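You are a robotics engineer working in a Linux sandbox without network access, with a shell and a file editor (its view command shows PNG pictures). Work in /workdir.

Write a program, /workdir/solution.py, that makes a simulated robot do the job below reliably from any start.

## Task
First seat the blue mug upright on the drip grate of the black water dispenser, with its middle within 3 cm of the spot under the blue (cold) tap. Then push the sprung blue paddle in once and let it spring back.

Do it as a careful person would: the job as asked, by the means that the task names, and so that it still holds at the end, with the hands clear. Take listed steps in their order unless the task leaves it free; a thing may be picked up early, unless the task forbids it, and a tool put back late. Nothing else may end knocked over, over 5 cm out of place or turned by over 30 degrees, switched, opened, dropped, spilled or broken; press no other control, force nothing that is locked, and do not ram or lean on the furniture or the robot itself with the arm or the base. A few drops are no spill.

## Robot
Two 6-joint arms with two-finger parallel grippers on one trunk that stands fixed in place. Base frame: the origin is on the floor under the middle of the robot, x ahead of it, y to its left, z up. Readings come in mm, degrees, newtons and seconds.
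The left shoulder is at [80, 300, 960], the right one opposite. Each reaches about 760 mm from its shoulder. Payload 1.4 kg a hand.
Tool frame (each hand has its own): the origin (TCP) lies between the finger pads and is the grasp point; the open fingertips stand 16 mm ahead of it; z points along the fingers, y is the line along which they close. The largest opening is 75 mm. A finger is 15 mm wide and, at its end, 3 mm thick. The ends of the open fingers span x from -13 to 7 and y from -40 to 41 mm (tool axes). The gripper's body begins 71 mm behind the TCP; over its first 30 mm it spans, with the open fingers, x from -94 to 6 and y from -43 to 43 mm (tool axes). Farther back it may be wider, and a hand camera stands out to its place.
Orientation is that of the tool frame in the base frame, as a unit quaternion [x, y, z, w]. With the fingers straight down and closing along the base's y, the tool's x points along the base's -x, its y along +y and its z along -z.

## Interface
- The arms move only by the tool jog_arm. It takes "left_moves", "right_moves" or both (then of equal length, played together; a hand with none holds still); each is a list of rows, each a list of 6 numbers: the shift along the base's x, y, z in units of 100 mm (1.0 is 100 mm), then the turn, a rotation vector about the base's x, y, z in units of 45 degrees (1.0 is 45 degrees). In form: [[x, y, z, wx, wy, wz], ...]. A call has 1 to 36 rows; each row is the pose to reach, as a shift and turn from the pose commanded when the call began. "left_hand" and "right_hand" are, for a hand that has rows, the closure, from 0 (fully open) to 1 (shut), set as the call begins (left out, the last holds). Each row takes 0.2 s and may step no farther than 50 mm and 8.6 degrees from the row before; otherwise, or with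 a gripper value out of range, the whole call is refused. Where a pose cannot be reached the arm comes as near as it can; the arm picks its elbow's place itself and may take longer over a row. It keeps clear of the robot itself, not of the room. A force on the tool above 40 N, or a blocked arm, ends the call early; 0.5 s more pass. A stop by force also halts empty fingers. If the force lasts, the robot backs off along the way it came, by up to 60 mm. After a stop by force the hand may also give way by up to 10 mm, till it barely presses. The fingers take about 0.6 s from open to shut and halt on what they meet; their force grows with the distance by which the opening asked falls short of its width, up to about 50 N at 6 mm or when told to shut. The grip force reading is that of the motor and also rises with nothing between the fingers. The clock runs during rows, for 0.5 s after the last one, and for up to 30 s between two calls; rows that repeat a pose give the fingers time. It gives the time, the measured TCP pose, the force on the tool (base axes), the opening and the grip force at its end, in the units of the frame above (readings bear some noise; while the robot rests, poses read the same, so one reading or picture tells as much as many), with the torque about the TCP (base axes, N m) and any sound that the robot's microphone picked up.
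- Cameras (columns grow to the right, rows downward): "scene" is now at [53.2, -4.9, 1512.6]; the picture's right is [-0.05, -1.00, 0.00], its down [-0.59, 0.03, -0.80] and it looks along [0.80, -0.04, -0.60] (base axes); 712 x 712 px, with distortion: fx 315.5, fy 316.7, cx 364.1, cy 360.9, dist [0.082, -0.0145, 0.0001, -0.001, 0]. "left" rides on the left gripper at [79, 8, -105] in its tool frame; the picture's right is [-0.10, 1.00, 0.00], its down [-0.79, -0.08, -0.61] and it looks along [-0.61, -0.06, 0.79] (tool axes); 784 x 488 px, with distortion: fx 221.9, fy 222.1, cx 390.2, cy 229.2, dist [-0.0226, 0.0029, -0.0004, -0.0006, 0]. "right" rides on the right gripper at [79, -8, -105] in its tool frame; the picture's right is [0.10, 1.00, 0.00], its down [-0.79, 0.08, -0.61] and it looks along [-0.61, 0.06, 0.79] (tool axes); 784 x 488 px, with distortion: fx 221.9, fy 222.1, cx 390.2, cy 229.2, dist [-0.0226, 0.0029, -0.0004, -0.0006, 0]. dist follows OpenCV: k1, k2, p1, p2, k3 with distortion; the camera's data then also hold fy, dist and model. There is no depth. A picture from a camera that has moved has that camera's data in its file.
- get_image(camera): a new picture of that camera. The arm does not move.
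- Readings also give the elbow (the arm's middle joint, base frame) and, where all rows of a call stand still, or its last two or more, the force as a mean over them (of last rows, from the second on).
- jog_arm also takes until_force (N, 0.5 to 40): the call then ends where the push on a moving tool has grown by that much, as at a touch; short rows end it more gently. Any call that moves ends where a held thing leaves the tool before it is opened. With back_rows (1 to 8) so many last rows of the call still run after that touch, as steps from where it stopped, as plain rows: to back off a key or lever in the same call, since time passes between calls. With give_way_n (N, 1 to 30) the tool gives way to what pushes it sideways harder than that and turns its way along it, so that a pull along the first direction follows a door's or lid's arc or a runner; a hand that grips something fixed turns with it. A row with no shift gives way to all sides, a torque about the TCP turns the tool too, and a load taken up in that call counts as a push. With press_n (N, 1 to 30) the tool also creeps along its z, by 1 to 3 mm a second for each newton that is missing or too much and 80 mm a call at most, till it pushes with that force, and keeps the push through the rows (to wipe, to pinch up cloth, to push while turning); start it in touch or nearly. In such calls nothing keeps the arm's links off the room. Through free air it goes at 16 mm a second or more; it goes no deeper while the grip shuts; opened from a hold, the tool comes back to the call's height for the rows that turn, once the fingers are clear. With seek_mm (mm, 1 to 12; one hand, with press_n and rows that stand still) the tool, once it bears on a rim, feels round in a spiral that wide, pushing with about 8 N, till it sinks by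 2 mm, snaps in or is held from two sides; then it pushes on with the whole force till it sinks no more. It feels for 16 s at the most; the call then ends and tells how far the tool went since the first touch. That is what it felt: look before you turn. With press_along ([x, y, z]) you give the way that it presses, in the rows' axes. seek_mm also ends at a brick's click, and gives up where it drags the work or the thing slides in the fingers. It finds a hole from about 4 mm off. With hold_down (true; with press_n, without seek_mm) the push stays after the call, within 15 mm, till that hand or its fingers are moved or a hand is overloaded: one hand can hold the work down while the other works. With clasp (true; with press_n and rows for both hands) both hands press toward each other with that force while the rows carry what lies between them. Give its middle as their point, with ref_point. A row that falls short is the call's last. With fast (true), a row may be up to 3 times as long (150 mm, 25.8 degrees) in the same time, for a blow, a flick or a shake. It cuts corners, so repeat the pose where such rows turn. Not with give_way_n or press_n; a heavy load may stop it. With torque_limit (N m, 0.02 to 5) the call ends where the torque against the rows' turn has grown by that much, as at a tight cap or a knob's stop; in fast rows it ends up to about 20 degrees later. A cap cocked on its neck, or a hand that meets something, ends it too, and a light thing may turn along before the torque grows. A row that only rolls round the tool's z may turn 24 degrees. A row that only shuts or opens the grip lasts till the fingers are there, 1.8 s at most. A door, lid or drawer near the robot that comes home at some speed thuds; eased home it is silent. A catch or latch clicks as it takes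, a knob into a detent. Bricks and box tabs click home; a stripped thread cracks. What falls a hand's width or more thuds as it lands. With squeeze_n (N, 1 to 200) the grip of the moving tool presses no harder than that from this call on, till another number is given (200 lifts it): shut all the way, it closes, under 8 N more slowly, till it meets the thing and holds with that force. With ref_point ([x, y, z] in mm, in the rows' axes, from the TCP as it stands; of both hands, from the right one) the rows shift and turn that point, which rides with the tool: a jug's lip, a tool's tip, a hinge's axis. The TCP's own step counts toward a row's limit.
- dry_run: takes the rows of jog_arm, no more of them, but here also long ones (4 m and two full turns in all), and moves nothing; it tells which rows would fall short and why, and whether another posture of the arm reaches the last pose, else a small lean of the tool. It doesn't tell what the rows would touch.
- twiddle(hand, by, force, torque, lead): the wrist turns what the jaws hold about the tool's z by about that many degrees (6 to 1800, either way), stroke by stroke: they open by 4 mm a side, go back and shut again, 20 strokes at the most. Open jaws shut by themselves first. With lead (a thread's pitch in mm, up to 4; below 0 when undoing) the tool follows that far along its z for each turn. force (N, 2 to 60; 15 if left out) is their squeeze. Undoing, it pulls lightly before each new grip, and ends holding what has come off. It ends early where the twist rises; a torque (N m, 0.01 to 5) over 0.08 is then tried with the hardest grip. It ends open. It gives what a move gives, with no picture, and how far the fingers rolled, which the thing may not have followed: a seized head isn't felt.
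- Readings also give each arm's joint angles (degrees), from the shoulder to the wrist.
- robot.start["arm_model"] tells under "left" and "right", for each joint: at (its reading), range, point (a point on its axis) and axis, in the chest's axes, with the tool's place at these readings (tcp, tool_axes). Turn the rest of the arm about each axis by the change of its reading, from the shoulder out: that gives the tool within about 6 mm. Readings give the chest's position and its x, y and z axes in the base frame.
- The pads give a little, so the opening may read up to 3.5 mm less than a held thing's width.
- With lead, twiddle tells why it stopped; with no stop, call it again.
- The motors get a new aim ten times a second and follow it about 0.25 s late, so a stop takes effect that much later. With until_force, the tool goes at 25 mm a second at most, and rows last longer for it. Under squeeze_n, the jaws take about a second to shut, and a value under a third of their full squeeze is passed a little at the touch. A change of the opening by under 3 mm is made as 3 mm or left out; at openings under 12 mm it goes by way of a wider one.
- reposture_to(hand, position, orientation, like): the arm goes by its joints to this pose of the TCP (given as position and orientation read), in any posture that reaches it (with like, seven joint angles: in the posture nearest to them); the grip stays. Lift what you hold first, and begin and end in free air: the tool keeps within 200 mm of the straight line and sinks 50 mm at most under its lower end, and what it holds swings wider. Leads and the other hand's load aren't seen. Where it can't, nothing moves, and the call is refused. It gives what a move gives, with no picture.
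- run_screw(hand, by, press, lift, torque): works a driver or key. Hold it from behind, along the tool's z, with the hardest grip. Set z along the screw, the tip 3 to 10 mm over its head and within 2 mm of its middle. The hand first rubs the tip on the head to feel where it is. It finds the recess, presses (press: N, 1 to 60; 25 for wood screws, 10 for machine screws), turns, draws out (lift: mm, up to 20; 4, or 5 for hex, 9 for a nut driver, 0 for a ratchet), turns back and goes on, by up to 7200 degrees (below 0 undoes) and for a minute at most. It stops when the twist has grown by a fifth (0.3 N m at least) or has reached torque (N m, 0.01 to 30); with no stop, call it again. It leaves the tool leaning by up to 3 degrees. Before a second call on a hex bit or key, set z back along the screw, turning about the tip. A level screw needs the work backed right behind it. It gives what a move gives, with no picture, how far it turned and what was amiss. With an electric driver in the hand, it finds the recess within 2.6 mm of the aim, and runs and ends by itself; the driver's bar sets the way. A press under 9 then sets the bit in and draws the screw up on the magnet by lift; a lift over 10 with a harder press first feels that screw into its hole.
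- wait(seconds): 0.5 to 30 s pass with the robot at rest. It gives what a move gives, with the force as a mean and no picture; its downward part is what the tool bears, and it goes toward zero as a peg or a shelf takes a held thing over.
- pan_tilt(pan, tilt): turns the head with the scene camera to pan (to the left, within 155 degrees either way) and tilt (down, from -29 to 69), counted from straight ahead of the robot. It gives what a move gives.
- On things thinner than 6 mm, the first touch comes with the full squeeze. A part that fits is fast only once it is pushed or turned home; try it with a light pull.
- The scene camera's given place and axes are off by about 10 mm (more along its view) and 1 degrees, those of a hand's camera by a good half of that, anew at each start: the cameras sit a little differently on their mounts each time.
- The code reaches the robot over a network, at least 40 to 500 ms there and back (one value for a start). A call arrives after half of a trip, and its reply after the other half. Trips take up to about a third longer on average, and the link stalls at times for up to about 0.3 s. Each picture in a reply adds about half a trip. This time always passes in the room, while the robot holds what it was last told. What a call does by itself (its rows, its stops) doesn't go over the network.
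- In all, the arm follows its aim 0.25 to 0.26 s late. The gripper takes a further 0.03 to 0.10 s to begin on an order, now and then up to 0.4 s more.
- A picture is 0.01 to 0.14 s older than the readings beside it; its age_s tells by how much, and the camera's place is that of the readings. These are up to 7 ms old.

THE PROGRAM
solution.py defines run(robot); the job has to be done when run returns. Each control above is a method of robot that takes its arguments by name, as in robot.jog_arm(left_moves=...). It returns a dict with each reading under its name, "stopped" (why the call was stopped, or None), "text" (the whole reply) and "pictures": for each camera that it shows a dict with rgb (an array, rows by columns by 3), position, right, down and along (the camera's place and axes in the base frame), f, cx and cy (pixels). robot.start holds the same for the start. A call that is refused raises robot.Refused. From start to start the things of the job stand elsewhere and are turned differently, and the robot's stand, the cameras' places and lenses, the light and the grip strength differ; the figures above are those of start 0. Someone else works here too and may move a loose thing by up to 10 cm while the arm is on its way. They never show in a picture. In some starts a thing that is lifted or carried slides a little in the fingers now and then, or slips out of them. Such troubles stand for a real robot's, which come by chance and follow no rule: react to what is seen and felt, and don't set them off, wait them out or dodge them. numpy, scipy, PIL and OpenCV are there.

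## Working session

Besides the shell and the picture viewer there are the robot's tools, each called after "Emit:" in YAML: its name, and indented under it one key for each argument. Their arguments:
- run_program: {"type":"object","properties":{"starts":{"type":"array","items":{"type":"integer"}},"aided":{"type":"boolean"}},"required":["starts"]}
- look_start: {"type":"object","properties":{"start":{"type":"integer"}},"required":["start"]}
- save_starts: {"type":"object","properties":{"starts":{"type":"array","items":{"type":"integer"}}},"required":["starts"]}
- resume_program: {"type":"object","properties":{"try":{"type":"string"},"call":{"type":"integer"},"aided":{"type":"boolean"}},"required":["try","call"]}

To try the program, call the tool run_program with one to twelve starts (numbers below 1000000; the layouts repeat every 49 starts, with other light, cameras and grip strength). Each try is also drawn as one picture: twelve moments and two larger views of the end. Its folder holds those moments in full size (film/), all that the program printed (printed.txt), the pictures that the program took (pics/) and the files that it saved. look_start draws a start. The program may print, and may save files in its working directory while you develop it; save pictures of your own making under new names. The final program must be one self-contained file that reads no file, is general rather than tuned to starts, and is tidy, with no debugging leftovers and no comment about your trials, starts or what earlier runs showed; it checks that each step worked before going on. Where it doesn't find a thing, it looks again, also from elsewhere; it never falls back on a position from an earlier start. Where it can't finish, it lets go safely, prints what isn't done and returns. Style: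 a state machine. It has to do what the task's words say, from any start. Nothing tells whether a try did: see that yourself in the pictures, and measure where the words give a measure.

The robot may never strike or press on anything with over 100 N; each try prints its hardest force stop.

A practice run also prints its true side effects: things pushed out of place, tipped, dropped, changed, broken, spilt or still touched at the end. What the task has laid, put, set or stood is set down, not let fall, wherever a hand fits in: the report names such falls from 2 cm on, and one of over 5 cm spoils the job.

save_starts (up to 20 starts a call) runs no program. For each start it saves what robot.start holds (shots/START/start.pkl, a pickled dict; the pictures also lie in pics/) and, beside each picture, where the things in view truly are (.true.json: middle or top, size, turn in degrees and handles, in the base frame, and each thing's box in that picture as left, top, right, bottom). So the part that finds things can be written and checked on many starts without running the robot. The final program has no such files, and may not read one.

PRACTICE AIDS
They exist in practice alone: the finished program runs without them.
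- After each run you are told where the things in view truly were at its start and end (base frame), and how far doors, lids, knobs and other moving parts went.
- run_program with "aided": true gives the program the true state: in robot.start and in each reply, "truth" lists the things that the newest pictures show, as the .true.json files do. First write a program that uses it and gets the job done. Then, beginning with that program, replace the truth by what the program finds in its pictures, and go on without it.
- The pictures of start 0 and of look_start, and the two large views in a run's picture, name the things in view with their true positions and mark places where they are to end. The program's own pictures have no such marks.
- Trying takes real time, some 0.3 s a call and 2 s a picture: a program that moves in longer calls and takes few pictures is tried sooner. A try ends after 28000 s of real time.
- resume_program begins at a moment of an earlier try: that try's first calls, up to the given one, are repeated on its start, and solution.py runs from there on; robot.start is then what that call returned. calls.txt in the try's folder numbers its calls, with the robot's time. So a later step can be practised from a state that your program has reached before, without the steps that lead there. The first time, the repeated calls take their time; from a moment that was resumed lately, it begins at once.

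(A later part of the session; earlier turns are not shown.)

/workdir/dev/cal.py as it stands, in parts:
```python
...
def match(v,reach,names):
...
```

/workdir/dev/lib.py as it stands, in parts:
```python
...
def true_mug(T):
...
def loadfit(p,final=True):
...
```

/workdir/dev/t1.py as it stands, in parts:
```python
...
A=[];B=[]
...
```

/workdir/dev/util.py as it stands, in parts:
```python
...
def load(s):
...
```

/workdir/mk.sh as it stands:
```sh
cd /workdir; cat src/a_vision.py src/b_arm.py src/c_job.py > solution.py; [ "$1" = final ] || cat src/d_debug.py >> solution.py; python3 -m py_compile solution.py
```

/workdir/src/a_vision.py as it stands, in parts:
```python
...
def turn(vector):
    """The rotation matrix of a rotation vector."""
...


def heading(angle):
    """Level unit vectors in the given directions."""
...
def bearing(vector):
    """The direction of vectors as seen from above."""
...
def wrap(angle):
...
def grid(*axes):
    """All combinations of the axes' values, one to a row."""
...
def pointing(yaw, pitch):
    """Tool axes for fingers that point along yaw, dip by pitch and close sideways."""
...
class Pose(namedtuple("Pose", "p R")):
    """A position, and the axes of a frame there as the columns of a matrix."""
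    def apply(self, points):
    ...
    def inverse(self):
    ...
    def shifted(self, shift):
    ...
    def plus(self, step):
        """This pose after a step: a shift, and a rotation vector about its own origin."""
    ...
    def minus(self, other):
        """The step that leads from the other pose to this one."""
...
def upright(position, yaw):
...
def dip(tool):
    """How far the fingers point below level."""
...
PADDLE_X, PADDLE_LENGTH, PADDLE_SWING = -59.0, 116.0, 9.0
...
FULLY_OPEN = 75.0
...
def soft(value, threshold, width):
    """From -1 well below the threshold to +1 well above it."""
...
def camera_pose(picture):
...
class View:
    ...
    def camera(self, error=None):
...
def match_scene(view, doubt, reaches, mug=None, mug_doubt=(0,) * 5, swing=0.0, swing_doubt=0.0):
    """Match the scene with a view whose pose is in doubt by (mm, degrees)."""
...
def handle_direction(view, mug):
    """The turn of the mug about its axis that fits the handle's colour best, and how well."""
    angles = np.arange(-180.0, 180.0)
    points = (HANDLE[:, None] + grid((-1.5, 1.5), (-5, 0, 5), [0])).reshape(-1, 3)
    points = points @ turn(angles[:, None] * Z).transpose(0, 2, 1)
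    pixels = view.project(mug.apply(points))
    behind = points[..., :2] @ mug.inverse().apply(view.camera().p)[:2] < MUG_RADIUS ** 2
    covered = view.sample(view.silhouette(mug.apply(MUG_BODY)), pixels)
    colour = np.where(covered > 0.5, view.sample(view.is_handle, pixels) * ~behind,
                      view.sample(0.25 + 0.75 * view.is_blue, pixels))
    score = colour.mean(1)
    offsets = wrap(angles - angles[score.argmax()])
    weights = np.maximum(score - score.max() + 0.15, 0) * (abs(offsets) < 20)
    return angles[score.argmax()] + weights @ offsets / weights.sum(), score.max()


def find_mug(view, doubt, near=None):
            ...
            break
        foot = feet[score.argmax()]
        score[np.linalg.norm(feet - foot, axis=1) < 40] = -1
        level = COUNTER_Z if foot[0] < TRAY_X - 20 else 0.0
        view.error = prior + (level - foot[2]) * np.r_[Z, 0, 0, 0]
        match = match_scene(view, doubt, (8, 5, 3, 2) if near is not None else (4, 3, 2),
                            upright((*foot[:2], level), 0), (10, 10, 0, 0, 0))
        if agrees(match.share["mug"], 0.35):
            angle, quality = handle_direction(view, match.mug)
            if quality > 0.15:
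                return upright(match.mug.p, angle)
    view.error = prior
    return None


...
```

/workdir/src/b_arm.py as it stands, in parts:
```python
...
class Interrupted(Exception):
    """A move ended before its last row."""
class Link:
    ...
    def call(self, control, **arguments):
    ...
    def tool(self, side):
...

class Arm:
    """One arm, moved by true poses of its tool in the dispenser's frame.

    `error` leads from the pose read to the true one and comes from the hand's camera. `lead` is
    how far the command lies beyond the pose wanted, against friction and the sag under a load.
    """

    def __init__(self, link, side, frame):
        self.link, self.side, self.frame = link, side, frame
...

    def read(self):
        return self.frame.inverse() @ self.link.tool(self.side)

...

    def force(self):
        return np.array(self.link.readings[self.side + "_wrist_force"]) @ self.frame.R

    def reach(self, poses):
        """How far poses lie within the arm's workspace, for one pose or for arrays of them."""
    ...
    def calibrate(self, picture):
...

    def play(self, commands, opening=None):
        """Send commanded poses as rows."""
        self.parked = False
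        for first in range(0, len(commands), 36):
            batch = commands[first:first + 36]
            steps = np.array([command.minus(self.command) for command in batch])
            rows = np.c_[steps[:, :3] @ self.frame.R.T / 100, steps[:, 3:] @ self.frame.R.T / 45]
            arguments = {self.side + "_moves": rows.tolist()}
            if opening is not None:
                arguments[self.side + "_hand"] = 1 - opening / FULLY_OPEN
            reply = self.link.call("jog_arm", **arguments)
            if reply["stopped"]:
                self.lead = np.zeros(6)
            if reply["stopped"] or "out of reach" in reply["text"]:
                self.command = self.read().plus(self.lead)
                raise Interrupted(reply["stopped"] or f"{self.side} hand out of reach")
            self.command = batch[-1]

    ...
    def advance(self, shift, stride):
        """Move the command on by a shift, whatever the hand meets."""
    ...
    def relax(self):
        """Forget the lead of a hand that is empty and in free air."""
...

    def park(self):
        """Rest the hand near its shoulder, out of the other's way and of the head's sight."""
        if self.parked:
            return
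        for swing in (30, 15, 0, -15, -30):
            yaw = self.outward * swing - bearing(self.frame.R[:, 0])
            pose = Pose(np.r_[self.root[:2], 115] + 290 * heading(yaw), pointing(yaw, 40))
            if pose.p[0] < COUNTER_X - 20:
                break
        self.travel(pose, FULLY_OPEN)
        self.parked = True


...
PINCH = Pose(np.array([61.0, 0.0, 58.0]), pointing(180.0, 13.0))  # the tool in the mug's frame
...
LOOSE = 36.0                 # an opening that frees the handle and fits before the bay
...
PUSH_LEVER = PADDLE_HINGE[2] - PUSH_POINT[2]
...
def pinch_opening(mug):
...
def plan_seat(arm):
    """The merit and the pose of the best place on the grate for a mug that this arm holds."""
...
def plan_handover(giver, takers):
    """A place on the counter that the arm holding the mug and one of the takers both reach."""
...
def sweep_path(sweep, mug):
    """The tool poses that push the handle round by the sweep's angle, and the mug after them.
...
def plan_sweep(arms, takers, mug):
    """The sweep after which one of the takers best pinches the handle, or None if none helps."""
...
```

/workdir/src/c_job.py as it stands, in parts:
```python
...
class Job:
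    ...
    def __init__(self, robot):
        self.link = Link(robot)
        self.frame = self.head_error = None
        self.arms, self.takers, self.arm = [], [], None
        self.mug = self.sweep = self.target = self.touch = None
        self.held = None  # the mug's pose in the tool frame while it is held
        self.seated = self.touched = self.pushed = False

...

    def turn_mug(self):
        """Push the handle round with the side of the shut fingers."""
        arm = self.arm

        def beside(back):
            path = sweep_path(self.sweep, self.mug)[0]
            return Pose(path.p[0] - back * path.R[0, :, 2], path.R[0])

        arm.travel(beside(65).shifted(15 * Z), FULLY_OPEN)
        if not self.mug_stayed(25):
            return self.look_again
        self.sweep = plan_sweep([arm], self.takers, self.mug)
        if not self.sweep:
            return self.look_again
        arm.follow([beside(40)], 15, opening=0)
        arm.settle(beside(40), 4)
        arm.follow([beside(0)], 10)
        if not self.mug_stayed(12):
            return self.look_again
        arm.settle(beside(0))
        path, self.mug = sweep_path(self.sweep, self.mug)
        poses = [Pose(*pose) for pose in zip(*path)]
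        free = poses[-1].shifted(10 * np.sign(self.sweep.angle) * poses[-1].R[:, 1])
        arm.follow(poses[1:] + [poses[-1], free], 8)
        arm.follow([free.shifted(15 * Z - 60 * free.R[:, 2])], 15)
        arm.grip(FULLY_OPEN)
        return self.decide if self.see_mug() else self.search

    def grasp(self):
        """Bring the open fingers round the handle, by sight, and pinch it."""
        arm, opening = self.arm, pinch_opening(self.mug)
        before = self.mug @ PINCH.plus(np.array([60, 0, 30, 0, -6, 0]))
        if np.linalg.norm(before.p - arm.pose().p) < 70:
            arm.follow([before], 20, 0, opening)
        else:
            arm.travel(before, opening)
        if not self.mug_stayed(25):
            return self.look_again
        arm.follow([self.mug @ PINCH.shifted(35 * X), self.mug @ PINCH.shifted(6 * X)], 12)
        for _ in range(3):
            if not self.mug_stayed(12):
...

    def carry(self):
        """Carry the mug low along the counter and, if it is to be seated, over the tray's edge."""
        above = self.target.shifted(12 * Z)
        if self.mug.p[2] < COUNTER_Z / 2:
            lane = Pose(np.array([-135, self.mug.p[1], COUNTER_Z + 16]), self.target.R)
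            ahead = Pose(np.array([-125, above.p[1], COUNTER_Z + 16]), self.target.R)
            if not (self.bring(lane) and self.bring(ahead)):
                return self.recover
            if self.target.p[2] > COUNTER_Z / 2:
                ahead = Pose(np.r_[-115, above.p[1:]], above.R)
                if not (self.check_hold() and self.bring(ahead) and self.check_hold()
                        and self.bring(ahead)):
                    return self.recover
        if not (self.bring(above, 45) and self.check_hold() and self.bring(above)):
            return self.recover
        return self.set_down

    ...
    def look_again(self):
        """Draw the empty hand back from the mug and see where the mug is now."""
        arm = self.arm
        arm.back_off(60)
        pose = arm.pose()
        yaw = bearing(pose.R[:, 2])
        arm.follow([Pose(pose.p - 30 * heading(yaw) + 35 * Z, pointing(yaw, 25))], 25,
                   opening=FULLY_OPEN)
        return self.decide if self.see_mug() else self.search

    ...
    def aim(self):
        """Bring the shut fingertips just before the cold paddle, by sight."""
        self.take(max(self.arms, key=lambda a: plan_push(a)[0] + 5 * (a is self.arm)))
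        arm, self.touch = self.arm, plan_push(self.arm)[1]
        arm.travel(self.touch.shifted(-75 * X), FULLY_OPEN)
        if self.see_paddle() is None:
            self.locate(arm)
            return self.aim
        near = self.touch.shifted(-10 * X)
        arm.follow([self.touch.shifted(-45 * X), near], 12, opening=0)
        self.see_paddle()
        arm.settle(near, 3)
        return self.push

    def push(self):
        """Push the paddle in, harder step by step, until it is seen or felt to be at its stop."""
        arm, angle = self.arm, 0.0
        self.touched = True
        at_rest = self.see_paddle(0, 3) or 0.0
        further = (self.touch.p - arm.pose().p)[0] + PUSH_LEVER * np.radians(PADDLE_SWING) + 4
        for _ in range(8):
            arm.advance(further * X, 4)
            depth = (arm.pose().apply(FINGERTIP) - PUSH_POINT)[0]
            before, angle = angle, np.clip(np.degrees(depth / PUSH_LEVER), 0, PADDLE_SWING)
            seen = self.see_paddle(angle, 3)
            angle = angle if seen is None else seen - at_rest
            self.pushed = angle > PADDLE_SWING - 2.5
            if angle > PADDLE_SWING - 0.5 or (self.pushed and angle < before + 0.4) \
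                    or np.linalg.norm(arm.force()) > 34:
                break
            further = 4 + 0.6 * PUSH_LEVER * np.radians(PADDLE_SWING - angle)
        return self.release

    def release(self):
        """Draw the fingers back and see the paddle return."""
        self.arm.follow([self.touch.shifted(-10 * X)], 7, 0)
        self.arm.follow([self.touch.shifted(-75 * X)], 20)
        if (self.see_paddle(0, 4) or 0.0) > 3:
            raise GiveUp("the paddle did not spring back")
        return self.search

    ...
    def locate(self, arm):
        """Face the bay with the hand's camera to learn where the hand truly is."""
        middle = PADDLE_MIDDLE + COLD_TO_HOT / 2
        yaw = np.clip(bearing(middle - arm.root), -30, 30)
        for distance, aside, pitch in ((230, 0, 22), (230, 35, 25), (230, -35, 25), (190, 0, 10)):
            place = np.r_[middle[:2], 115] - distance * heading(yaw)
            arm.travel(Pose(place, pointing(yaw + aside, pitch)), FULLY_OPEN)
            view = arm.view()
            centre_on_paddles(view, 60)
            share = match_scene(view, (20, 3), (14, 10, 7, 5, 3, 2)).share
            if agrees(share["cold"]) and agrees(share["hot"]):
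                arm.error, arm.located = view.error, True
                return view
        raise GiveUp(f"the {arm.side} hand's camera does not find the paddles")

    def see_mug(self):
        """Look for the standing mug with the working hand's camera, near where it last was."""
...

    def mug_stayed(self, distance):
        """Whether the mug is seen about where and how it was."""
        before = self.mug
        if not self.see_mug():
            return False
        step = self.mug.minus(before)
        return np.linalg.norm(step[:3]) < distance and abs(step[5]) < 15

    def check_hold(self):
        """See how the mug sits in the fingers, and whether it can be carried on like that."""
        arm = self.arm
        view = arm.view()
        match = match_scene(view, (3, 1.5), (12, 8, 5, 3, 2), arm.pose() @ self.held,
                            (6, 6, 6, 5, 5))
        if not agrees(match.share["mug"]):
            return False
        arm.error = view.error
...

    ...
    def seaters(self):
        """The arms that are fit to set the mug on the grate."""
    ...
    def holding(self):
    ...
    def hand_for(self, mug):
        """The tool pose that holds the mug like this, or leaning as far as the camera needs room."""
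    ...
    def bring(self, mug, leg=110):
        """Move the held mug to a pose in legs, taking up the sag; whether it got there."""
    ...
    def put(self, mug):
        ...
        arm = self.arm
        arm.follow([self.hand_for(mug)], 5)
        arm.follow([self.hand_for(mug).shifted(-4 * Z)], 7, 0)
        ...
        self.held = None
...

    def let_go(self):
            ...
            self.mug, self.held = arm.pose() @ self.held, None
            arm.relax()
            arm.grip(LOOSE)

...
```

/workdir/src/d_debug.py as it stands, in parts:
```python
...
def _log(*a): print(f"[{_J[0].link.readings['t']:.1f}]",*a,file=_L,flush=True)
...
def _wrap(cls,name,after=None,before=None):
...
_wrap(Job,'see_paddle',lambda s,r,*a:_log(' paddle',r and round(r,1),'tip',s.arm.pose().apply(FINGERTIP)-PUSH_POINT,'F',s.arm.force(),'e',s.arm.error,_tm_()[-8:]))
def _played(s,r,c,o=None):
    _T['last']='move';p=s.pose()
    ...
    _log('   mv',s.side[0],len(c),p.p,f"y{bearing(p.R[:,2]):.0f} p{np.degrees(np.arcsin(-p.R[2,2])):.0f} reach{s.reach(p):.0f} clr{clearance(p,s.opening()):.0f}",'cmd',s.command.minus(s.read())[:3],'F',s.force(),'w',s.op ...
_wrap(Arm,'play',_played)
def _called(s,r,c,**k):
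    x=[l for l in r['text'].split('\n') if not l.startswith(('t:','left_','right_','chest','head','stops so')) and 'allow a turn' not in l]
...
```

```bash
cd /workdir/dev; python3 t1.py; cat > t4.py <<'E'
from lib import *
import matplotlib
E
cat > t4.py <<'E'
from lib import *
def fk(m,q):
    T=upright((0,0,0),0);A=[];P=[]
    for p,a,q0,q1 in zip(np.array(m['point']),np.array(m['axis']),m['at'],q):
        A.append(T.R@a);P.append(T.apply(p));R=turn(a*(q1-q0));T=T@Pose(p-R@p,R)
    t=T.apply(np.array(m['tcp']));A=np.array(A)
    return t,np.c_[np.radians(np.cross(A,t-np.array(P))),A].T
im=np.full((1200,1500,3),255,np.uint8);row=0
for r in sys.argv[1:]:
    am,M=pickle.load(open(f'/workdir/runs/{r}/moves.pkl','rb'))
    for side in('left','right'):
        q0=np.array(am[side]['at']);rows=[]
        for s,q,c,rd,h,t in M:
            if s!=side: continue
            J=fk(am[side],q)[1];lag=np.linalg.lstsq(J,Pose(*c).minus(Pose(*rd)),rcond=None)[0]
            rows.append((np.delete(q-q0,2),np.delete(lag,2),h,t));q0=np.array(q)
        if len(rows)<6: continue
        print(r,side)
        for dq,l,h,t in rows: print(f'{t:5.1f}','H' if h else ' ',' | '.join(f'{a:5.1f} {b:5.2f}' for a,b in zip(dq,l)))
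E
python3 t4.py 012_start6 
```

```text
12 [ 0.8  2.5 11.2  0.1 -0.6 -0.6  4.3 -3.4  0.2]
14 [ 6.  -0.6  4.5 -0.4 -0.3 -1.4  4.1 -0.   0.4]
17 left [ 0.4 -2.6  3.6 -0.6 -0.5 -0.4] [-1.8 -2.7  6.2 -1.1  0.2 -0.2]
19 left [-5.1 -0.8 -5.4  0.3  0.7 -0.6] [-1.   0.1 -9.2 -1.1 -0.3 -0.2]
25 [ 11.1 -15.5   5.8  -1.3   0.1  -0.3   4.8  -3.6   0.1]
31 [ 10.1 -24.7  13.8  -1.4  -0.5  -0.1   4.1  -2.2   0.3]
41 left [-5.8 -6.1  7.6  0.4 -0.5  0.2] [-6.7 -6.5 10.5  0.1 -0.6  0.1]
0.24515199661254883 0.1157233715057373 0.19326567649841309
[ 2.8  1.2  3.   0.  -0.  -0.4  2.5 -1.6 -0.4]
[ 8.5 10.   8.9  0.7  0.5  0.5  0.9  1.   0.8]
[26.6 26.4 21.9  2.   1.3  1.4  4.8  3.6  2.1]
[ 0.5  0.7 -1.1  0.  -0.2  0.1]
[4.6 3.7 7.  0.4 0.4 0.5]
012_start6 left
  4.4   -29.5 -0.19 | -55.6 -0.10 |  22.7  0.35 | -17.4  0.00 |   0.6 -0.20 |   0.5 -0.19
 43.8    47.8  0.19 |  28.2  0.43 |  -7.0 -0.55 | -38.1 -0.48 |   0.0 -0.28 |   0.0 -0.25
 46.4    16.2  0.12 |  11.1  0.66 |   3.8  0.53 | -19.3 -0.80 |  20.9  0.21 |   4.1  0.28
 49.2    -2.0 -0.27 |  12.8  0.74 |  -3.7 -0.45 | -15.2  0.07 |  -0.7 -0.36 |  -1.6 -0.42
 50.9    -0.8 -0.15 |   1.8  0.69 |  -1.6 -0.75 |   0.2  0.51 |  -0.4  0.08 |  -0.2 -0.16
 53.3     0.0 -0.17 |   0.0  0.65 |  -0.1 -0.64 |   0.2  0.33 |   0.0 -0.02 |   0.0 -0.14
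 55.3 H   0.2  0.01 |  -1.1 -2.00 |  -0.6 -0.83 |   2.9 -2.77 |   0.2  1.00 |  -0.8 -0.65
 56.3 H   0.0  0.02 |  -0.1 -2.00 |   0.0 -0.81 |   0.1 -2.81 |   0.0  0.85 |   0.0 -0.67
 57.5 H   0.0 -0.05 |   0.1 -2.16 |  -1.0 -1.17 |   1.5 -3.71 |   0.4  0.41 |  -0.6 -0.21
 58.5 H   0.0 -0.02 |   0.0 -2.22 |  -0.9 -0.97 |   0.4 -4.62 |   0.0  0.36 |   0.0 -0.01
 60.6 H  -1.6 -0.25 |   0.6 -0.60 |  -4.8 -1.07 |   3.1 -4.31 |  -3.4  0.07 |   0.0 -0.14
 61.8 H  -0.1 -0.27 |   1.3 -0.93 |   0.0 -0.81 |  -0.1 -4.27 |   0.1  0.10 |   0.0  0.03
 62.8 H  -0.4 -0.27 |   2.1 -1.06 |  -2.0 -1.50 |   0.4 -3.95 |  -0.3  0.03 |   0.0 -0.06
 63.8 H  -0.1 -0.22 |   0.0 -1.12 |  -1.6 -0.88 |   1.2 -4.56 |  -0.2  0.17 |   0.0 -0.09
 65.5 H  -0.9 -0.21 |  -0.1 -1.63 |  -7.2 -1.03 |   7.1 -3.98 |  -0.7 -0.00 |  -0.1 -0.47
 66.5 H   0.0 -0.12 |   0.0 -2.56 |   0.0  0.06 |   0.1 -4.46 |  -0.2  0.20 |  -0.2 -0.12
 67.5 H   0.0 -0.03 |  -0.6 -3.02 |   0.8  0.54 |   0.0 -5.10 |   0.0  0.34 |   0.0 -0.16
 69.1 H   0.0  0.01 |   0.0 -2.72 |   0.0 -0.04 |  -0.5 -4.88 |   0.0  0.28 |   0.0  0.13
 70.1 H   0.1  0.10 |   0.0 -2.88 |   0.0 -0.41 |   0.1 -4.73 |   0.1  0.30 |   0.0  0.20
 71.1 H   0.0  0.08 |   0.0 -2.99 |  -0.3 -0.46 |   0.2 -5.00 |  -0.1  0.19 |   0.0  0.20
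 73.0 H  -1.8 -0.16 |   6.4 -0.91 | -12.1 -1.52 |   4.6 -3.96 |  -1.6  0.11 |  -0.6 -0.35
 74.3 H  -0.1 -0.38 |   1.4 -1.05 |  -0.4 -1.15 |   0.4 -4.42 |   0.1 -0.11 |   0.0 -0.22
 76.1 H  -2.2 -0.22 |   9.2 -1.22 | -15.2 -0.55 |   5.5 -4.90 |  -2.2 -0.13 |  -0.1 -0.06
 77.9 H  -1.9 -0.14 |  13.2 -1.73 | -23.7  0.37 |  10.1 -5.29 |  -2.2  0.26 |   0.2  0.15
 79.5 H  -0.4 -0.20 |   0.0 -2.63 |   1.3  1.20 |  -1.0 -5.74 |  -0.6  0.05 |   0.7  0.19
 80.4 H   0.1 -0.28 |  -0.8 -3.55 |   1.8  1.43 |  -1.5 -5.03 |   0.1  0.02 |  -0.1  0.32
 81.5 H  -0.1 -0.31 |  -0.9 -4.11 |   1.4  1.81 |  -0.4 -5.55 |  -0.1  0.05 |   0.0  0.29
 82.8 H   0.0 -0.29 |  -0.9 -3.46 |   3.2  1.84 |  -3.4 -5.12 |   0.1  0.06 |   0.1  0.27
 85.2 H  -0.1 -0.14 |  -0.4 -0.12 |   2.2  0.66 |  -2.2 -0.06 |  -0.5 -0.33 |   0.0  0.45
 86.2 H   0.0 -0.01 |   0.0  0.09 |  -0.6  0.35 |   1.0 -0.89 |   0.0  0.07 |  -0.1  0.13
 87.8     0.1 -0.07 |   0.0  0.16 |   0.0  0.24 |   0.0 -0.74 |   0.1 -0.08 |   0.0  0.05
 89.6     0.7  0.29 | -16.1 -1.03 |  29.5  0.41 | -12.3 -0.40 |   0.5  0.53 |   0.0  0.21
 90.8    -0.1  0.29 |  -2.8 -0.89 | -10.6 -0.23 |  25.2 -0.08 |  -0.3  0.17 |   1.7  0.38
 94.4     4.2 -0.18 |  -9.1  0.75 |  23.9 -0.39 | -54.5 -0.02 |  -1.6 -0.13 |  -7.5  0.39
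 96.9    -3.5 -0.24 |  13.6  0.74 | -19.3 -0.49 |   4.2  0.22 |  -2.2 -0.33 |   0.5  0.32
 98.4    -0.3 -0.13 |   0.6  0.71 |  -0.5 -0.42 |   0.4 -0.01 |  -0.2 -0.06 |   0.0  0.32
101.3    -0.9 -0.44 |   6.2  1.88 | -11.8 -1.35 |   6.7 -1.22 |  -0.5 -0.82 |   0.3  0.46
103.6     0.7  0.03 |  -5.3 -1.15 |  12.0  0.33 |  -6.2 -0.72 |   0.0 -0.07 |  -0.1 -0.07
105.2     3.2  0.29 | -13.6 -0.92 |  21.0  0.63 |  -8.2 -0.66 |   2.9  0.27 |  -0.6 -0.30
110.1   -59.2 -0.26 | -59.5 -0.17 |  26.8 -0.18 |  83.5  0.28 |  -8.9 -0.31 |   3.4 -0.22
012_start6 right
  8.0   -29.8 -0.05 | -55.5 -0.23 |  22.3  0.60 | -17.5  0.25 |  -0.2 -0.13 |   0.8 -0.40
 13.9    59.2  0.16 |  42.0  0.50 | -22.8 -0.26 | -36.0 -0.72 |   0.2 -0.38 |  -0.2 -0.23
 16.8   -24.0 -0.22 |  29.0  0.56 | -39.8 -0.83 |  32.8 -0.50 | -43.0 -0.42 | -31.8 -0.54
 19.1     1.1  0.30 |   1.6  0.56 |   2.0  0.57 |  -6.6 -0.82 |   0.5  0.39 |   1.8  0.50
 20.1     0.2  0.31 |   0.8  0.98 |   0.5 -0.87 |  -0.6  0.49 |   0.2  0.29 |   0.1  0.08
 21.7     2.9  0.23 |   7.5  1.01 |  -8.3 -1.16 |   0.0 -0.00 |   2.0  0.45 |   2.4  0.25
 23.2     0.4  0.21 |   1.5  1.24 |  -3.4 -1.61 |   0.5  1.13 |   0.3  0.13 |   0.2  0.12
 24.2     0.1  0.17 |  -0.1  0.57 |   0.4 -0.29 |   0.1  0.29 |   0.0  0.11 |   0.0  0.09
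 30.9    29.2 -0.33 |  -6.9 -1.12 |  14.5  0.63 |  -7.8 -0.76 |  73.3 -0.20 |  52.1 -0.44
 32.7     3.5  0.21 | -10.5 -1.11 |   6.8  0.63 |   4.4  0.26 |   2.4  0.42 |   2.7  0.03
 34.9    -0.1  0.25 |   0.1 -1.20 |   0.0  0.73 |   0.0  0.21 |  -0.1  0.36 |  -0.1  0.08
 40.4   -70.9 -0.52 | -65.8 -0.00 |  50.3  0.04 |  14.9  0.37 | -34.7 -0.78 | -27.2 -0.71
```

```bash
cd /workdir/dev; cat > t5.py <<'E'
from lib import *
for r in sys.argv[1:]:
  for r in sorted(glob.glob(f'/workdir/runs/{r}*')):
    o=[]
    for p in sorted(glob.glob(r+'/fit*.pkl'))[:(8 if '011_start12' in r else 99)]:
        d,v=loadfit(p,False)
        if d['held'] or not d['mug']: continue
        m=match_scene(v,d['doubt'],d['reaches'],d['mug0'],*d['a'],**d['k']).mug
        t=true_mug(d['T']);a,q=handle_direction(v,m)
        o.append(f"{p[-7:-4]}:{(m.p-t.p)[:2].round().astype(int)} {wrap(a-bearing(t.R[:,0])):.0f}/{q:.2f}")
    print(r[-10:],'  '.join(o))
E
python3 t5.py 011 012
```

```text
011_start0 002:[ 2 -1] -2/0.96  004:[ 0 -3] -1/1.00  006:[ 3 -2] -0/0.96  008:[ 0 -3] -1/0.95  009:[2 3] 0/0.47  010:[0 0] 1/1.00  011:[0 0] 0/1.00  012:[0 0] -0/0.99  013:[0 0] -0/1.00  018:[ 1 -2] -2/0.99  024:[2 0] 1/0.89
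11_start12 002:[ 5 -3] 0/0.96  004:[ 3 -2] -1/1.00  005:[ 2 -3] 91/0.79  006:[5 2] 0/0.99  007:[3 0] -1/1.00  008:[4 3] 88/0.63
11_start39 002:[ 1 -1] -1/0.83  004:[ 0 -1] -1/0.95  005:[1 3] -1/0.75  006:[-1  0] 0/1.00  007:[-1  1] 1/1.00  008:[-1  1] 1/0.98  009:[-1  1] 1/0.99  010:[-1  1] 1/0.96  015:[-1 -2] -3/0.98  023:[2 1] 0/0.95
011_start4 002:[ 3 -2] 1/0.99  004:[ 0 -1] -0/1.00  005:[-2  4] 78/0.68  006:[ 1 -1] -2/0.99  007:[-1 -4] -1/0.95  008:[3 4] -1/0.65  009:[-1  0] -0/0.97  010:[0 0] 1/1.00  011:[7 1] 0/0.99  012:[7 1] 0/0.95  013:[5 1] -1/0.97  018:[-2  1] 1/1.00  026:[1 1] 1/0.44
12_start22 002:[ 3 -2] 1/0.99  004:[ 0 -1] -2/1.00  005:[3 2] -1/0.56  006:[ 0 -2] -0/0.98  007:[ 1 -1] 1/1.00  008:[1 0] 0/0.98  009:[1 0] 1/0.97  014:[ 2 -1] -1/0.98  023:[2 0] 1/0.95
012_start6 002:[ 3 -1] -1/0.86  004:[ 0 -2] -2/0.95  005:[1 4] -0/0.45  006:[0 1] -0/1.00  008:[0 1] -0/1.00  009:[0 1] -0/0.98  010:[0 2] -0/0.91  015:[0 0] -1/1.00  022:[2 2] 1/0.92
```

```bash
cd /workdir; python3 - <<'E'
p='src/b_arm.py';s=open(p).read()
a=s.index('class Arm:');b=s.index('    def read(self)')
s=s[:a]+'''class Lag:
    """How far the command has to lead the pose wanted, because an arm's joints are soft.

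    Each joint lags by a steady part, by friction against the way it last turned, and by its give
    under the mug's weight. A Kalman filter learns these three from where the moves end.
    """

    FRICTION = np.array([0.22, 0.75, 0, 0.6, 0.5, 0.3, 0.3])  # degrees
    GIVE = np.array([0, 0.18, 0, 0.1, 0.8, 0.8, 0.8])  # degrees per (mm of rise per degree)
    GUESS = np.r_[np.zeros(7), FRICTION, GIVE]
    DOUBT = np.r_[np.full(7, 0.3), 0.4 * FRICTION, 0.25 * GIVE]
    NOISE = np.repeat((1.0, 0.3), 3)

    def __init__(self, model, trunk):
        self.model, self.trunk = model, trunk
        self.sense = np.zeros(7)
        self.state, self.spread = self.GUESS, np.diag(self.DOUBT ** 2)

    def jacobian(self, angles):
        """The tool's step for one degree of each joint, in columns."""
        link, points, axes = self.trunk, [], []
        for point, axis, change in zip(np.array(self.model["point"]), np.array(self.model["axis"]),
                                       angles - self.model["at"]):
            points.append(link.apply(point))
            axes.append(link.R @ axis)
            link = link @ Pose(point, turn(change * axis)) @ upright(-point, 0)
        levers = link.apply(np.array(self.model["tcp"])) - points
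        return np.c_[np.radians(np.cross(axes, levers)), axes].T

    def terms(self, angles, pose, load):
        """The matrix that makes the tool's lag out of the state."""
        jacobian = self.jacobian(angles)
        rise = jacobian[2] + np.radians(np.cross(jacobian[3:].T, PINCH.p[0] * pose.R[:, 2])[:, 2])
        return np.hstack([jacobian, jacobian * self.sense, jacobian * load * rise])

    def leads(self, angles, path, loads):
        """The lead at each pose of a path but the first, where the joints have these angles."""
        for last, pose, load in zip(path, path[1:], loads[1:]):
            weights = 1 / self.NOISE
            step = np.linalg.lstsq(np.r_[weights[:, None] * self.jacobian(angles), 0.1 * np.eye(7)],
                                   np.r_[weights * pose.minus(last), np.zeros(7)], rcond=None)[0]
            angles = angles + step
            self.sense = np.clip(self.sense + step / 0.06, -1, 1)
            yield self.terms(angles, pose, load) @ self.state

    def learn(self, angles, pose, load, lag):
        terms = self.terms(angles, pose, load)
        spread = self.spread + np.diag(0.12 * self.DOUBT ** 2 * terms.any(0))
        gain = spread @ terms.T @ np.linalg.inv(terms @ spread @ terms.T + np.diag(self.NOISE ** 2))
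        self.state = np.clip(self.state + gain @ (lag - terms @ self.state),
                             self.GUESS - 3 * self.DOUBT, self.GUESS + 3 * self.DOUBT)
        self.spread = 0.9 * (spread - gain @ terms @ spread)


def subdivide(poses, stride, angle):
    """A path through the poses in steps of at most `stride` mm and `angle` degrees."""
    path = poses[:1]
    for last, pose in zip(poses, poses[1:]):
        step = pose.minus(last)
        count = int(max(np.linalg.norm(step[:3]) / stride, np.linalg.norm(step[3:]) / angle)) + 1
        path += [last.plus(step * number / count) for number in range(1, count + 1)]
    return path


class Arm:
    """One arm, moved by true poses of its tool in the dispenser's frame.

    `error` leads from the pose read to the true one and comes from the hand's camera. `load` is
    the part of the mug's weight that the hand bears.
    """

    def __init__(self, link, side, frame):
        self.link, self.side, self.frame = link, side, frame
        start = link.robot.start
        model = start["arm_model"][side]
        trunk = frame.inverse() @ Pose(np.array(start["chest position"], float),
                                       np.array(start["chest axes"]).T)
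        column, shoulder = trunk.apply(np.array(model["point"][:2]))
        self.root = np.r_[column[:2], shoulder[2]]
        self.outward = np.sign(model["point"][0][1])
        self.lag, self.load = Lag(model, trunk), 0.0
        self.error, self.command = np.zeros(6), self.read()
        self.mount = link.tool(side).inverse() @ camera_pose(start["pictures"][side])
        self.calibrated = self.located = self.parked = False
        self.calibrate(start["pictures"][side])

'''+s[b:]
s=s.replace('''    def force(self):''','''    def angles(self):
        return np.array(self.link.readings[self.side + "_joint angles"], float)

    def force(self):''')
a=s.index('    def play(');b=s.index('    def park(')
s=s[:a]+'''    def play(self, commands, stride=45, opening=None):
        """Send commanded poses as rows of at most `stride` mm, with a new opening if given."""
        self.parked = False
        commands = subdivide([self.command] + commands, stride, 8.2)[1:]
        for first in range(0, len(commands), 36):
            batch = commands[first:first + 36]
            steps = np.array([command.minus(self.command) for command in batch])
            rows = np.c_[steps[:, :3] @ self.frame.R.T / 100, steps[:, 3:] @ self.frame.R.T / 45]
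            arguments = {self.side + "_moves": rows.tolist()}
            if opening is not None:
                arguments[self.side + "_hand"] = 1 - opening / FULLY_OPEN
            reply = self.link.call("jog_arm", **arguments)
            if reply["stopped"] or "out of reach" in reply["text"]:
                self.command = self.read()
                raise Interrupted(reply["stopped"] or f"{self.side} hand out of reach")
            self.command = batch[-1]

    def follow(self, poses, stride, opening=None, load=None, learn=True):
        """Go through true poses at `stride` mm a row, with a new opening and load if given."""
        path = subdivide([self.pose()] + poses, stride, 7)
        loads = np.linspace(self.load, self.load if load is None else load, len(path))
        self.load = loads[-1]
        self.play([pose.plus(-self.error).plus(lead) for pose, lead
                   in zip(path[1:], self.lag.leads(self.angles(), path, loads))], opening=opening)
        if learn:
            self.lag.learn(self.angles(), self.pose(), self.load, self.command.minus(self.read()))

    def settle(self, pose, tolerance=2.5, tries=3):
        """Take up what the hand has stayed short of the pose."""
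        for _ in range(tries):
            if np.linalg.norm(pose.minus(self.pose())) > tolerance:
                self.follow([pose], 8)

    def grip(self, opening):
        self.play([self.command] * 3, opening=opening)

    def rest(self):
        """Ease the command to where the hand is, so that it neither bears nor presses."""
        self.load = 0.0
        self.play([self.read()], 8)

    def eased(self, pose):
        """For a pose in free air, the nearest one that is well within reach."""
        pull, swing, nod = grid(range(0, 121, 10), range(-48, 49, 4), range(-20, 21, 10)).T
        poses = Pose(pose.p + pull[:, None] * heading(bearing(self.root - pose.p)),
                     pointing(bearing(pose.R[:, 1]) - 90 + swing, min(dip(pose), 40) + nod))
        best = np.argmin(pull + abs(swing) + 2 * abs(nod) - 3 * np.minimum(self.reach(poses), 10))
        return Pose(poses.p[best], poses.R[best])

    def aloft(self, pose):
        """The nearest pose from which the hand passes above the mug and before the machines."""
        x, y, z = pose.p
        return self.eased(Pose(np.array([min(x, -200), y, max(z, 115)]), pose.R))

    def travel(self, pose, opening=FULLY_OPEN):
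        """Take the empty hand from one pose in free air to another."""
        self.follow([self.aloft(self.pose()), self.aloft(pose), self.eased(pose)], 35, opening)

    def back_off(self, distance):
        """Draw the fingers straight back, level, from what they were at."""
        pose = self.pose()
        self.follow([self.eased(pose.shifted(-distance * heading(bearing(pose.R[:, 2]))))], 15)

'''+s[b:]
s=s.replace("self.travel(pose, FULLY_OPEN)","self.travel(pose)")
open(p,'w').write(s)

p='src/a_vision.py';s=open(p).read()
s=s.replace('''            angle, quality = handle_direction(view, match.mug)
            if quality > 0.15:
                return upright(match.mug.p, angle)
''','''            return upright(match.mug.p, handle_direction(view, match.mug))
''').replace("weights.sum(), score.max()","weights.sum()").replace("colour best, and how well.","colour best.")
open(p,'w').write(s)

p='src/c_job.py';s=open(p).read()
a=s.index('    def turn_mug(');b=s.index('    def carry(')
s=s[:a]+'''    def turn_mug(self):
        """Push the handle round with the side of the shut fingers."""
        arm = self.arm

        def beside(back):
            path = sweep_path(self.sweep, self.mug)[0]
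            return Pose(path.p[0] - back * path.R[0, :, 2], path.R[0])

        arm.travel(beside(65).shifted(15 * Z))
        if not self.mug_stayed(25):
            return self.look_again
        self.sweep = plan_sweep([arm], self.takers, self.mug)
        if not self.sweep:
            return self.look_again
        arm.follow([arm.eased(beside(40))], 10, opening=0)
        arm.follow([beside(0)], 10)
        if not self.mug_stayed(15):
            return self.look_again
        path, self.mug = sweep_path(self.sweep, self.mug)
        poses = [Pose(*pose) for pose in zip(*path)]
        free = poses[-1].shifted(10 * np.sign(self.sweep.angle) * poses[-1].R[:, 1])
        arm.follow(poses + [poses[-1], free], 8)
        arm.follow([arm.eased(free.shifted(15 * Z - 60 * free.R[:, 2]))], 15)
        arm.grip(FULLY_OPEN)
        return self.decide if self.see_mug() else self.search

    def grasp(self):
        """Bring the open fingers round the handle, by sight, and pinch it."""
        arm, opening = self.arm, pinch_opening(self.mug)
        before = arm.eased(self.mug @ PINCH.plus(np.array([60, 0, 30, 0, -6, 0])))
        if np.linalg.norm(before.p - arm.pose().p) < 70:
            arm.follow([before], 20, opening)
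        else:
            arm.travel(before, opening)
        if not self.mug_stayed(25):
            return self.look_again
        arm.follow([arm.eased(self.mug @ PINCH.shifted(35 * X)),
                    self.mug @ PINCH.shifted(8 * X)], 12)
        for _ in range(2):
            if not self.mug_stayed(12):
                return self.look_again
            arm.settle(self.mug @ PINCH)
        arm.grip(0)
        if not self.holding():
            arm.grip(LOOSE)
            return self.look_again
        self.held = arm.pose().inverse() @ self.mug
        return self.lift

    def lift(self):
        """Raise the mug just clear of what it stands on, and choose where it goes."""
        arm = self.arm
        raised = self.mug.shifted(14 * Z)
        arm.follow([self.hand_for(raised)], 2.5, load=1.0)
        if not (self.bring(raised) and self.check_hold()):
            return self.recover
        if arm in self.seaters():
            self.target = plan_seat(arm)[1]
        else:
            self.target = plan_handover(arm, self.seaters())
        return self.carry

'''+s[b:]
s=s.replace('''        arm.follow([Pose(pose.p - 30 * heading(yaw) + 35 * Z, pointing(yaw, 25))], 25,
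                   opening=FULLY_OPEN)''','''        arm.follow([arm.eased(Pose(pose.p - 30 * heading(yaw) + 35 * Z, pointing(yaw, 25)))], 25,
                   FULLY_OPEN)''')
s=s.replace("arm.travel(self.touch.shifted(-75 * X), FULLY_OPEN)","arm.travel(self.touch.shifted(-75 * X))").replace("pitch)), FULLY_OPEN)","pitch)))")
s=s.replace("+ PUSH_LEVER * np.radians(PADDLE_SWING) + 4","+ 0.8 * PUSH_LEVER * np.radians(PADDLE_SWING)")
s=s.replace("arm.advance(further * X, 4)","arm.play([arm.command.shifted(further * X)], 3)")
s=s.replace("further = 4 + 0.6 *","further = 2.5 + 0.8 *")
s=s.replace("self.arm.follow([self.touch.shifted(-10 * X)], 7, 0)\n        self.arm.follow([self.touch.shifted(-75 * X)], 20)","self.arm.rest()\n        self.arm.follow([self.touch.shifted(-10 * X)], 7)\n        self.arm.follow([self.touch.shifted(-75 * X)], 15, FULLY_OPEN)")
s=s.replace("or 0.0) > 3:","or 0.0) > PADDLE_SWING / 2:")
a=s.index('    def mug_stayed(');b=s.index('    def check_hold(')
s=s[:a]+'''    def mug_stayed(self, distance):
        """Whether the mug is seen about where it was. From close by, its handle may not show."""
        before = self.mug
        if not self.see_mug() or np.linalg.norm(self.mug.p - before.p) > distance:
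            return False
        if abs(self.mug.minus(before)[5]) > 12:
            self.mug = Pose(self.mug.p, before.R)
        return True

'''+s[b:]
a=s.index('        arm.follow([self.hand_for(mug)], 5)');b=s.index('        self.held = None\n        arm.grip(LOOSE)')
s=s[:a]+'''        arm.follow([self.hand_for(mug).shifted(-3 * Z)], 4, learn=False)
        arm.rest()
        arm.rest()
'''+s[b:]
s=s.replace("            arm.relax()\n","            arm.rest()\n")
open(p,'w').write(s)
p='src/d_debug.py';s=open(p).read()
s=s.replace("def _played(s,r,c,o=None):","def _played(s,r,c,*a,**k):")
s=s.replace("""_wrap(Arm,'play',_played)""","""_wrap(Arm,'play',_played)
_wrap(Arm,'follow',lambda s,r,p,*a,**k:_log('      miss',p[-1].minus(s.pose())))""")
open(p,'w').write(s)
E
cat > dev/lg.sh <<'E'
# compact log
python3 - "$@" <<'P'
import sys,re
t=open(f'/workdir/runs/{sys.argv[1]}/log.txt').read()
t=re.sub(r'\n\[[\d.]+\] +miss',' miss',t)
t=re.sub(r' +',' ',t).replace(' pad-0.0','').replace('[ ','[').replace(' ]',']').replace('np.float64','')
t=re.sub(r'-?\d+\.\d*',lambda m:str(round(float(m.group()))),t) if 'f' not in sys.argv[2:] else t
for l in t.split('\n'):
    if ' fit ' in l and 'fit' not in sys.argv: continue
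    if ' mv ' in l and 'mv' not in sys.argv: continue
    print(l[:220])
P
E
sh mk.sh
```

```text
(no output)
```

Emit:
run_program:
  starts: [0,12]
  aided: true

```text
start 0: the program ran to its end; ended at 145 s after 118 calls; force stops 0; side effects: none; picture: runs/013_start0/film.png
truly, at the start (base frame, mm): mug middle [600.0, 87.0, 968.0], turned -92.0 degrees; cold water drip grate top [766.0, -4.0, 961.0], turned -92.0 degrees; cold water paddle middle [712.0, -2.0, 1184.0], turned to -0.0 degrees (shut 0.0, open 9.0); cup lid middle [761.0, 330.0, 932.0], turned 95.0 degrees; cup lid middle [761.0, 330.0, 941.0], turned 20.0 degrees; cup lid middle [761.0, 330.0, 949.0], turned 132.0 degrees; cup lid middle [761.0, 330.0, 958.0], turned 78.0 degrees; cup lid middle [761.0, 330.0, 967.0], turned 164.0 degrees; cup lid middle [761.0, 330.0, 976.0], turned -162.0 degrees; cup lid middle [761.0, 330.0, 985.0], turned -62.0 degrees; cup lid middle [761.0, 330.0, 994.0], turned -161.0 degrees; cup lid middle [761.0, 330.0, 1003.0], turned -136.0 degrees; coffee drawer middle [757.0, -275.0, 755.0], slid to 0.0 (shut 0.0, open 360.0); cup lid middle [761.0, 330.0, 1012.0], turned 125.0 degrees; cup lid middle [761.0, 330.0, 1021.0], turned -132.0 degrees; cup lid middle [761.0, 330.0, 1030.0], turned 97.0 degrees
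truly, at the end (base frame, mm): mug middle [755.0, -4.0, 1008.0], turned -161.0 degrees; cold water drip grate top [766.0, -4.0, 961.0], turned -92.0 degrees; cold water paddle middle [712.0, -2.0, 1184.0], turned to -0.0 degrees (shut 0.0, open 9.0)
truly, parts that move: cold water paddle turns from 0 (shut) to 9 (open) degrees: -0 at the start, -0 to 9 on the way, -0 at the end; coffee drawer slides from 0 (shut) to 360 (open) mm: 0 at the start, 0 to 0 on the way, 0 at the end; hot water paddle turns from 0 (shut) to 9 (open) degrees: -0 at the start, -0 to -0 on the way, -0 at the end; hot water safety key slides from 0 (shut) to 3 (open) mm: -0 at the start, -0 to -0 on the way, -0 at the end; cup drawer slides from 0 (shut) to 360 (open) mm: 0 at the start, 0 to 0 on the way, 0 at the end; carafe regular key slides from 0 (shut) to 3 (open) mm: -0 at the start, -0 to -0 on the way, -0 at the end; large regular key slides from 0 (shut) to 3 (open) mm: -0 at the start, -0 to -0 on the way, -0 at the end; small regular key slides from 0 (shut) to 3 (open) mm: -0 at the start, -0 to -0 on the way, -0 at the end
Done: the mug stands under the cold tap, and the paddle was pushed once.

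start 12: the program ran to its end; ended at 98 s after 64 calls; force stops 0; side effects: none; picture: runs/013_start12/film.png
truly, at the start (base frame, mm): mug middle [567.0, -163.0, 974.0], turned -93.0 degrees; cold water drip grate top [717.0, 208.0, 966.0], turned -93.0 degrees; cold water paddle middle [663.0, 212.0, 1190.0], turned to -0.0 degrees (shut 0.0, open 9.0); stirrer pot middle [669.0, -379.0, 994.0], turned -113.0 degrees; stirrer middle [665.0, -393.0, 995.0], turned 114.0 degrees; stirrer middle [695.0, -396.0, 999.0], turned 146.0 degrees; cup drawer middle [728.0, 381.0, 761.0], slid to 0.0 (shut 0.0, open 360.0); juice drawer middle [676.0, -501.0, 761.0], slid to 0.0 (shut 0.0, open 360.0); coffee drawer middle [702.0, -62.0, 761.0], slid to 0.0 (shut 0.0, open 360.0); cup lid middle [718.0, 543.0, 937.0], turned 94.0 degrees; cup lid middle [718.0, 543.0, 946.0], turned 18.0 degrees; cup lid middle [718.0, 543.0, 955.0], turned 131.0 degrees; hot water paddle middle [669.0, 315.0, 1190.0], turned to -0.0 degrees (shut 0.0, open 9.0); cup lid middle [718.0, 543.0, 964.0], turned 77.0 degrees; cup lid middle [718.0, 543.0, 973.0], turned 163.0 degrees; cup lid middle [718.0, 543.0, 982.0], turned -163.0 degrees
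truly, at the end (base frame, mm): mug middle [710.0, 208.0, 1014.0], turned 177.0 degrees; cold water drip grate top [717.0, 208.0, 966.0], turned -93.0 degrees; cold water paddle middle [663.0, 212.0, 1190.0], turned to -0.0 degrees (shut 0.0, open 9.0); plastic tumbler middle [549.0, -720.0, 1058.0], turned 123.0 degrees; plastic tumbler middle [549.0, -720.0, 1073.0], turned -57.0 degrees; plastic tumbler middle [549.0, -720.0, 1042.0], turned 159.0 degrees; plastic tumbler middle [549.0, -720.0, 1089.0], turned -57.0 degrees; plastic tumbler middle [549.0, -720.0, 1026.0], turned 159.0 degrees; plastic tumbler middle [549.0, -720.0, 1105.0], turned 159.0 degrees; plastic tumbler middle [549.0, -720.0, 1010.0], turned 15.0 degrees; plastic tumbler middle [549.0, -720.0, 1121.0], turned 159.0 degrees; plastic tumbler middle [549.0, -720.0, 994.0], turned -21.0 degrees; stirrer middle [665.0, -393.0, 995.0], turned 114.0 degrees; plastic tumbler middle [549.0, -720.0, 1137.0], turned -165.0 degrees; plastic tumbler middle [549.0, -720.0, 978.0], turned -165.0 degrees; plastic tumbler middle [549.0, -720.0, 1153.0], turned 159.0 degrees
truly, parts that move: cold water paddle turns from 0 (shut) to 9 (open) degrees: -0 at the start, -0 to 9 on the way, -0 at the end; cup drawer slides from 0 (shut) to 360 (open) mm: 0 at the start, 0 to 0 on the way, 0 at the end; juice drawer slides from 0 (shut) to 360 (open) mm: 0 at the start, 0 to 0 on the way, 0 at the end; coffee drawer slides from 0 (shut) to 360 (open) mm: 0 at the start, 0 to 0 on the way, 0 at the end; hot water paddle turns from 0 (shut) to 9 (open) degrees: -0 at the start, -0 to -0 on the way, -0 at the end; hot water safety key slides from 0 (shut) to 3 (open) mm: -0 at the start, -0 to -0 on the way,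 -0 at the end; carafe regular key slides from 0 (shut) to 3 (open) mm: -0 at the start, -0 to -0 on the way, -0 at the end; large regular key slides from 0 (shut) to 3 (open) mm: -0 at the start, -0 to -0 on the way, -0 at the end
Done: the mug stands under the cold tap, and the paddle was pushed once.
```

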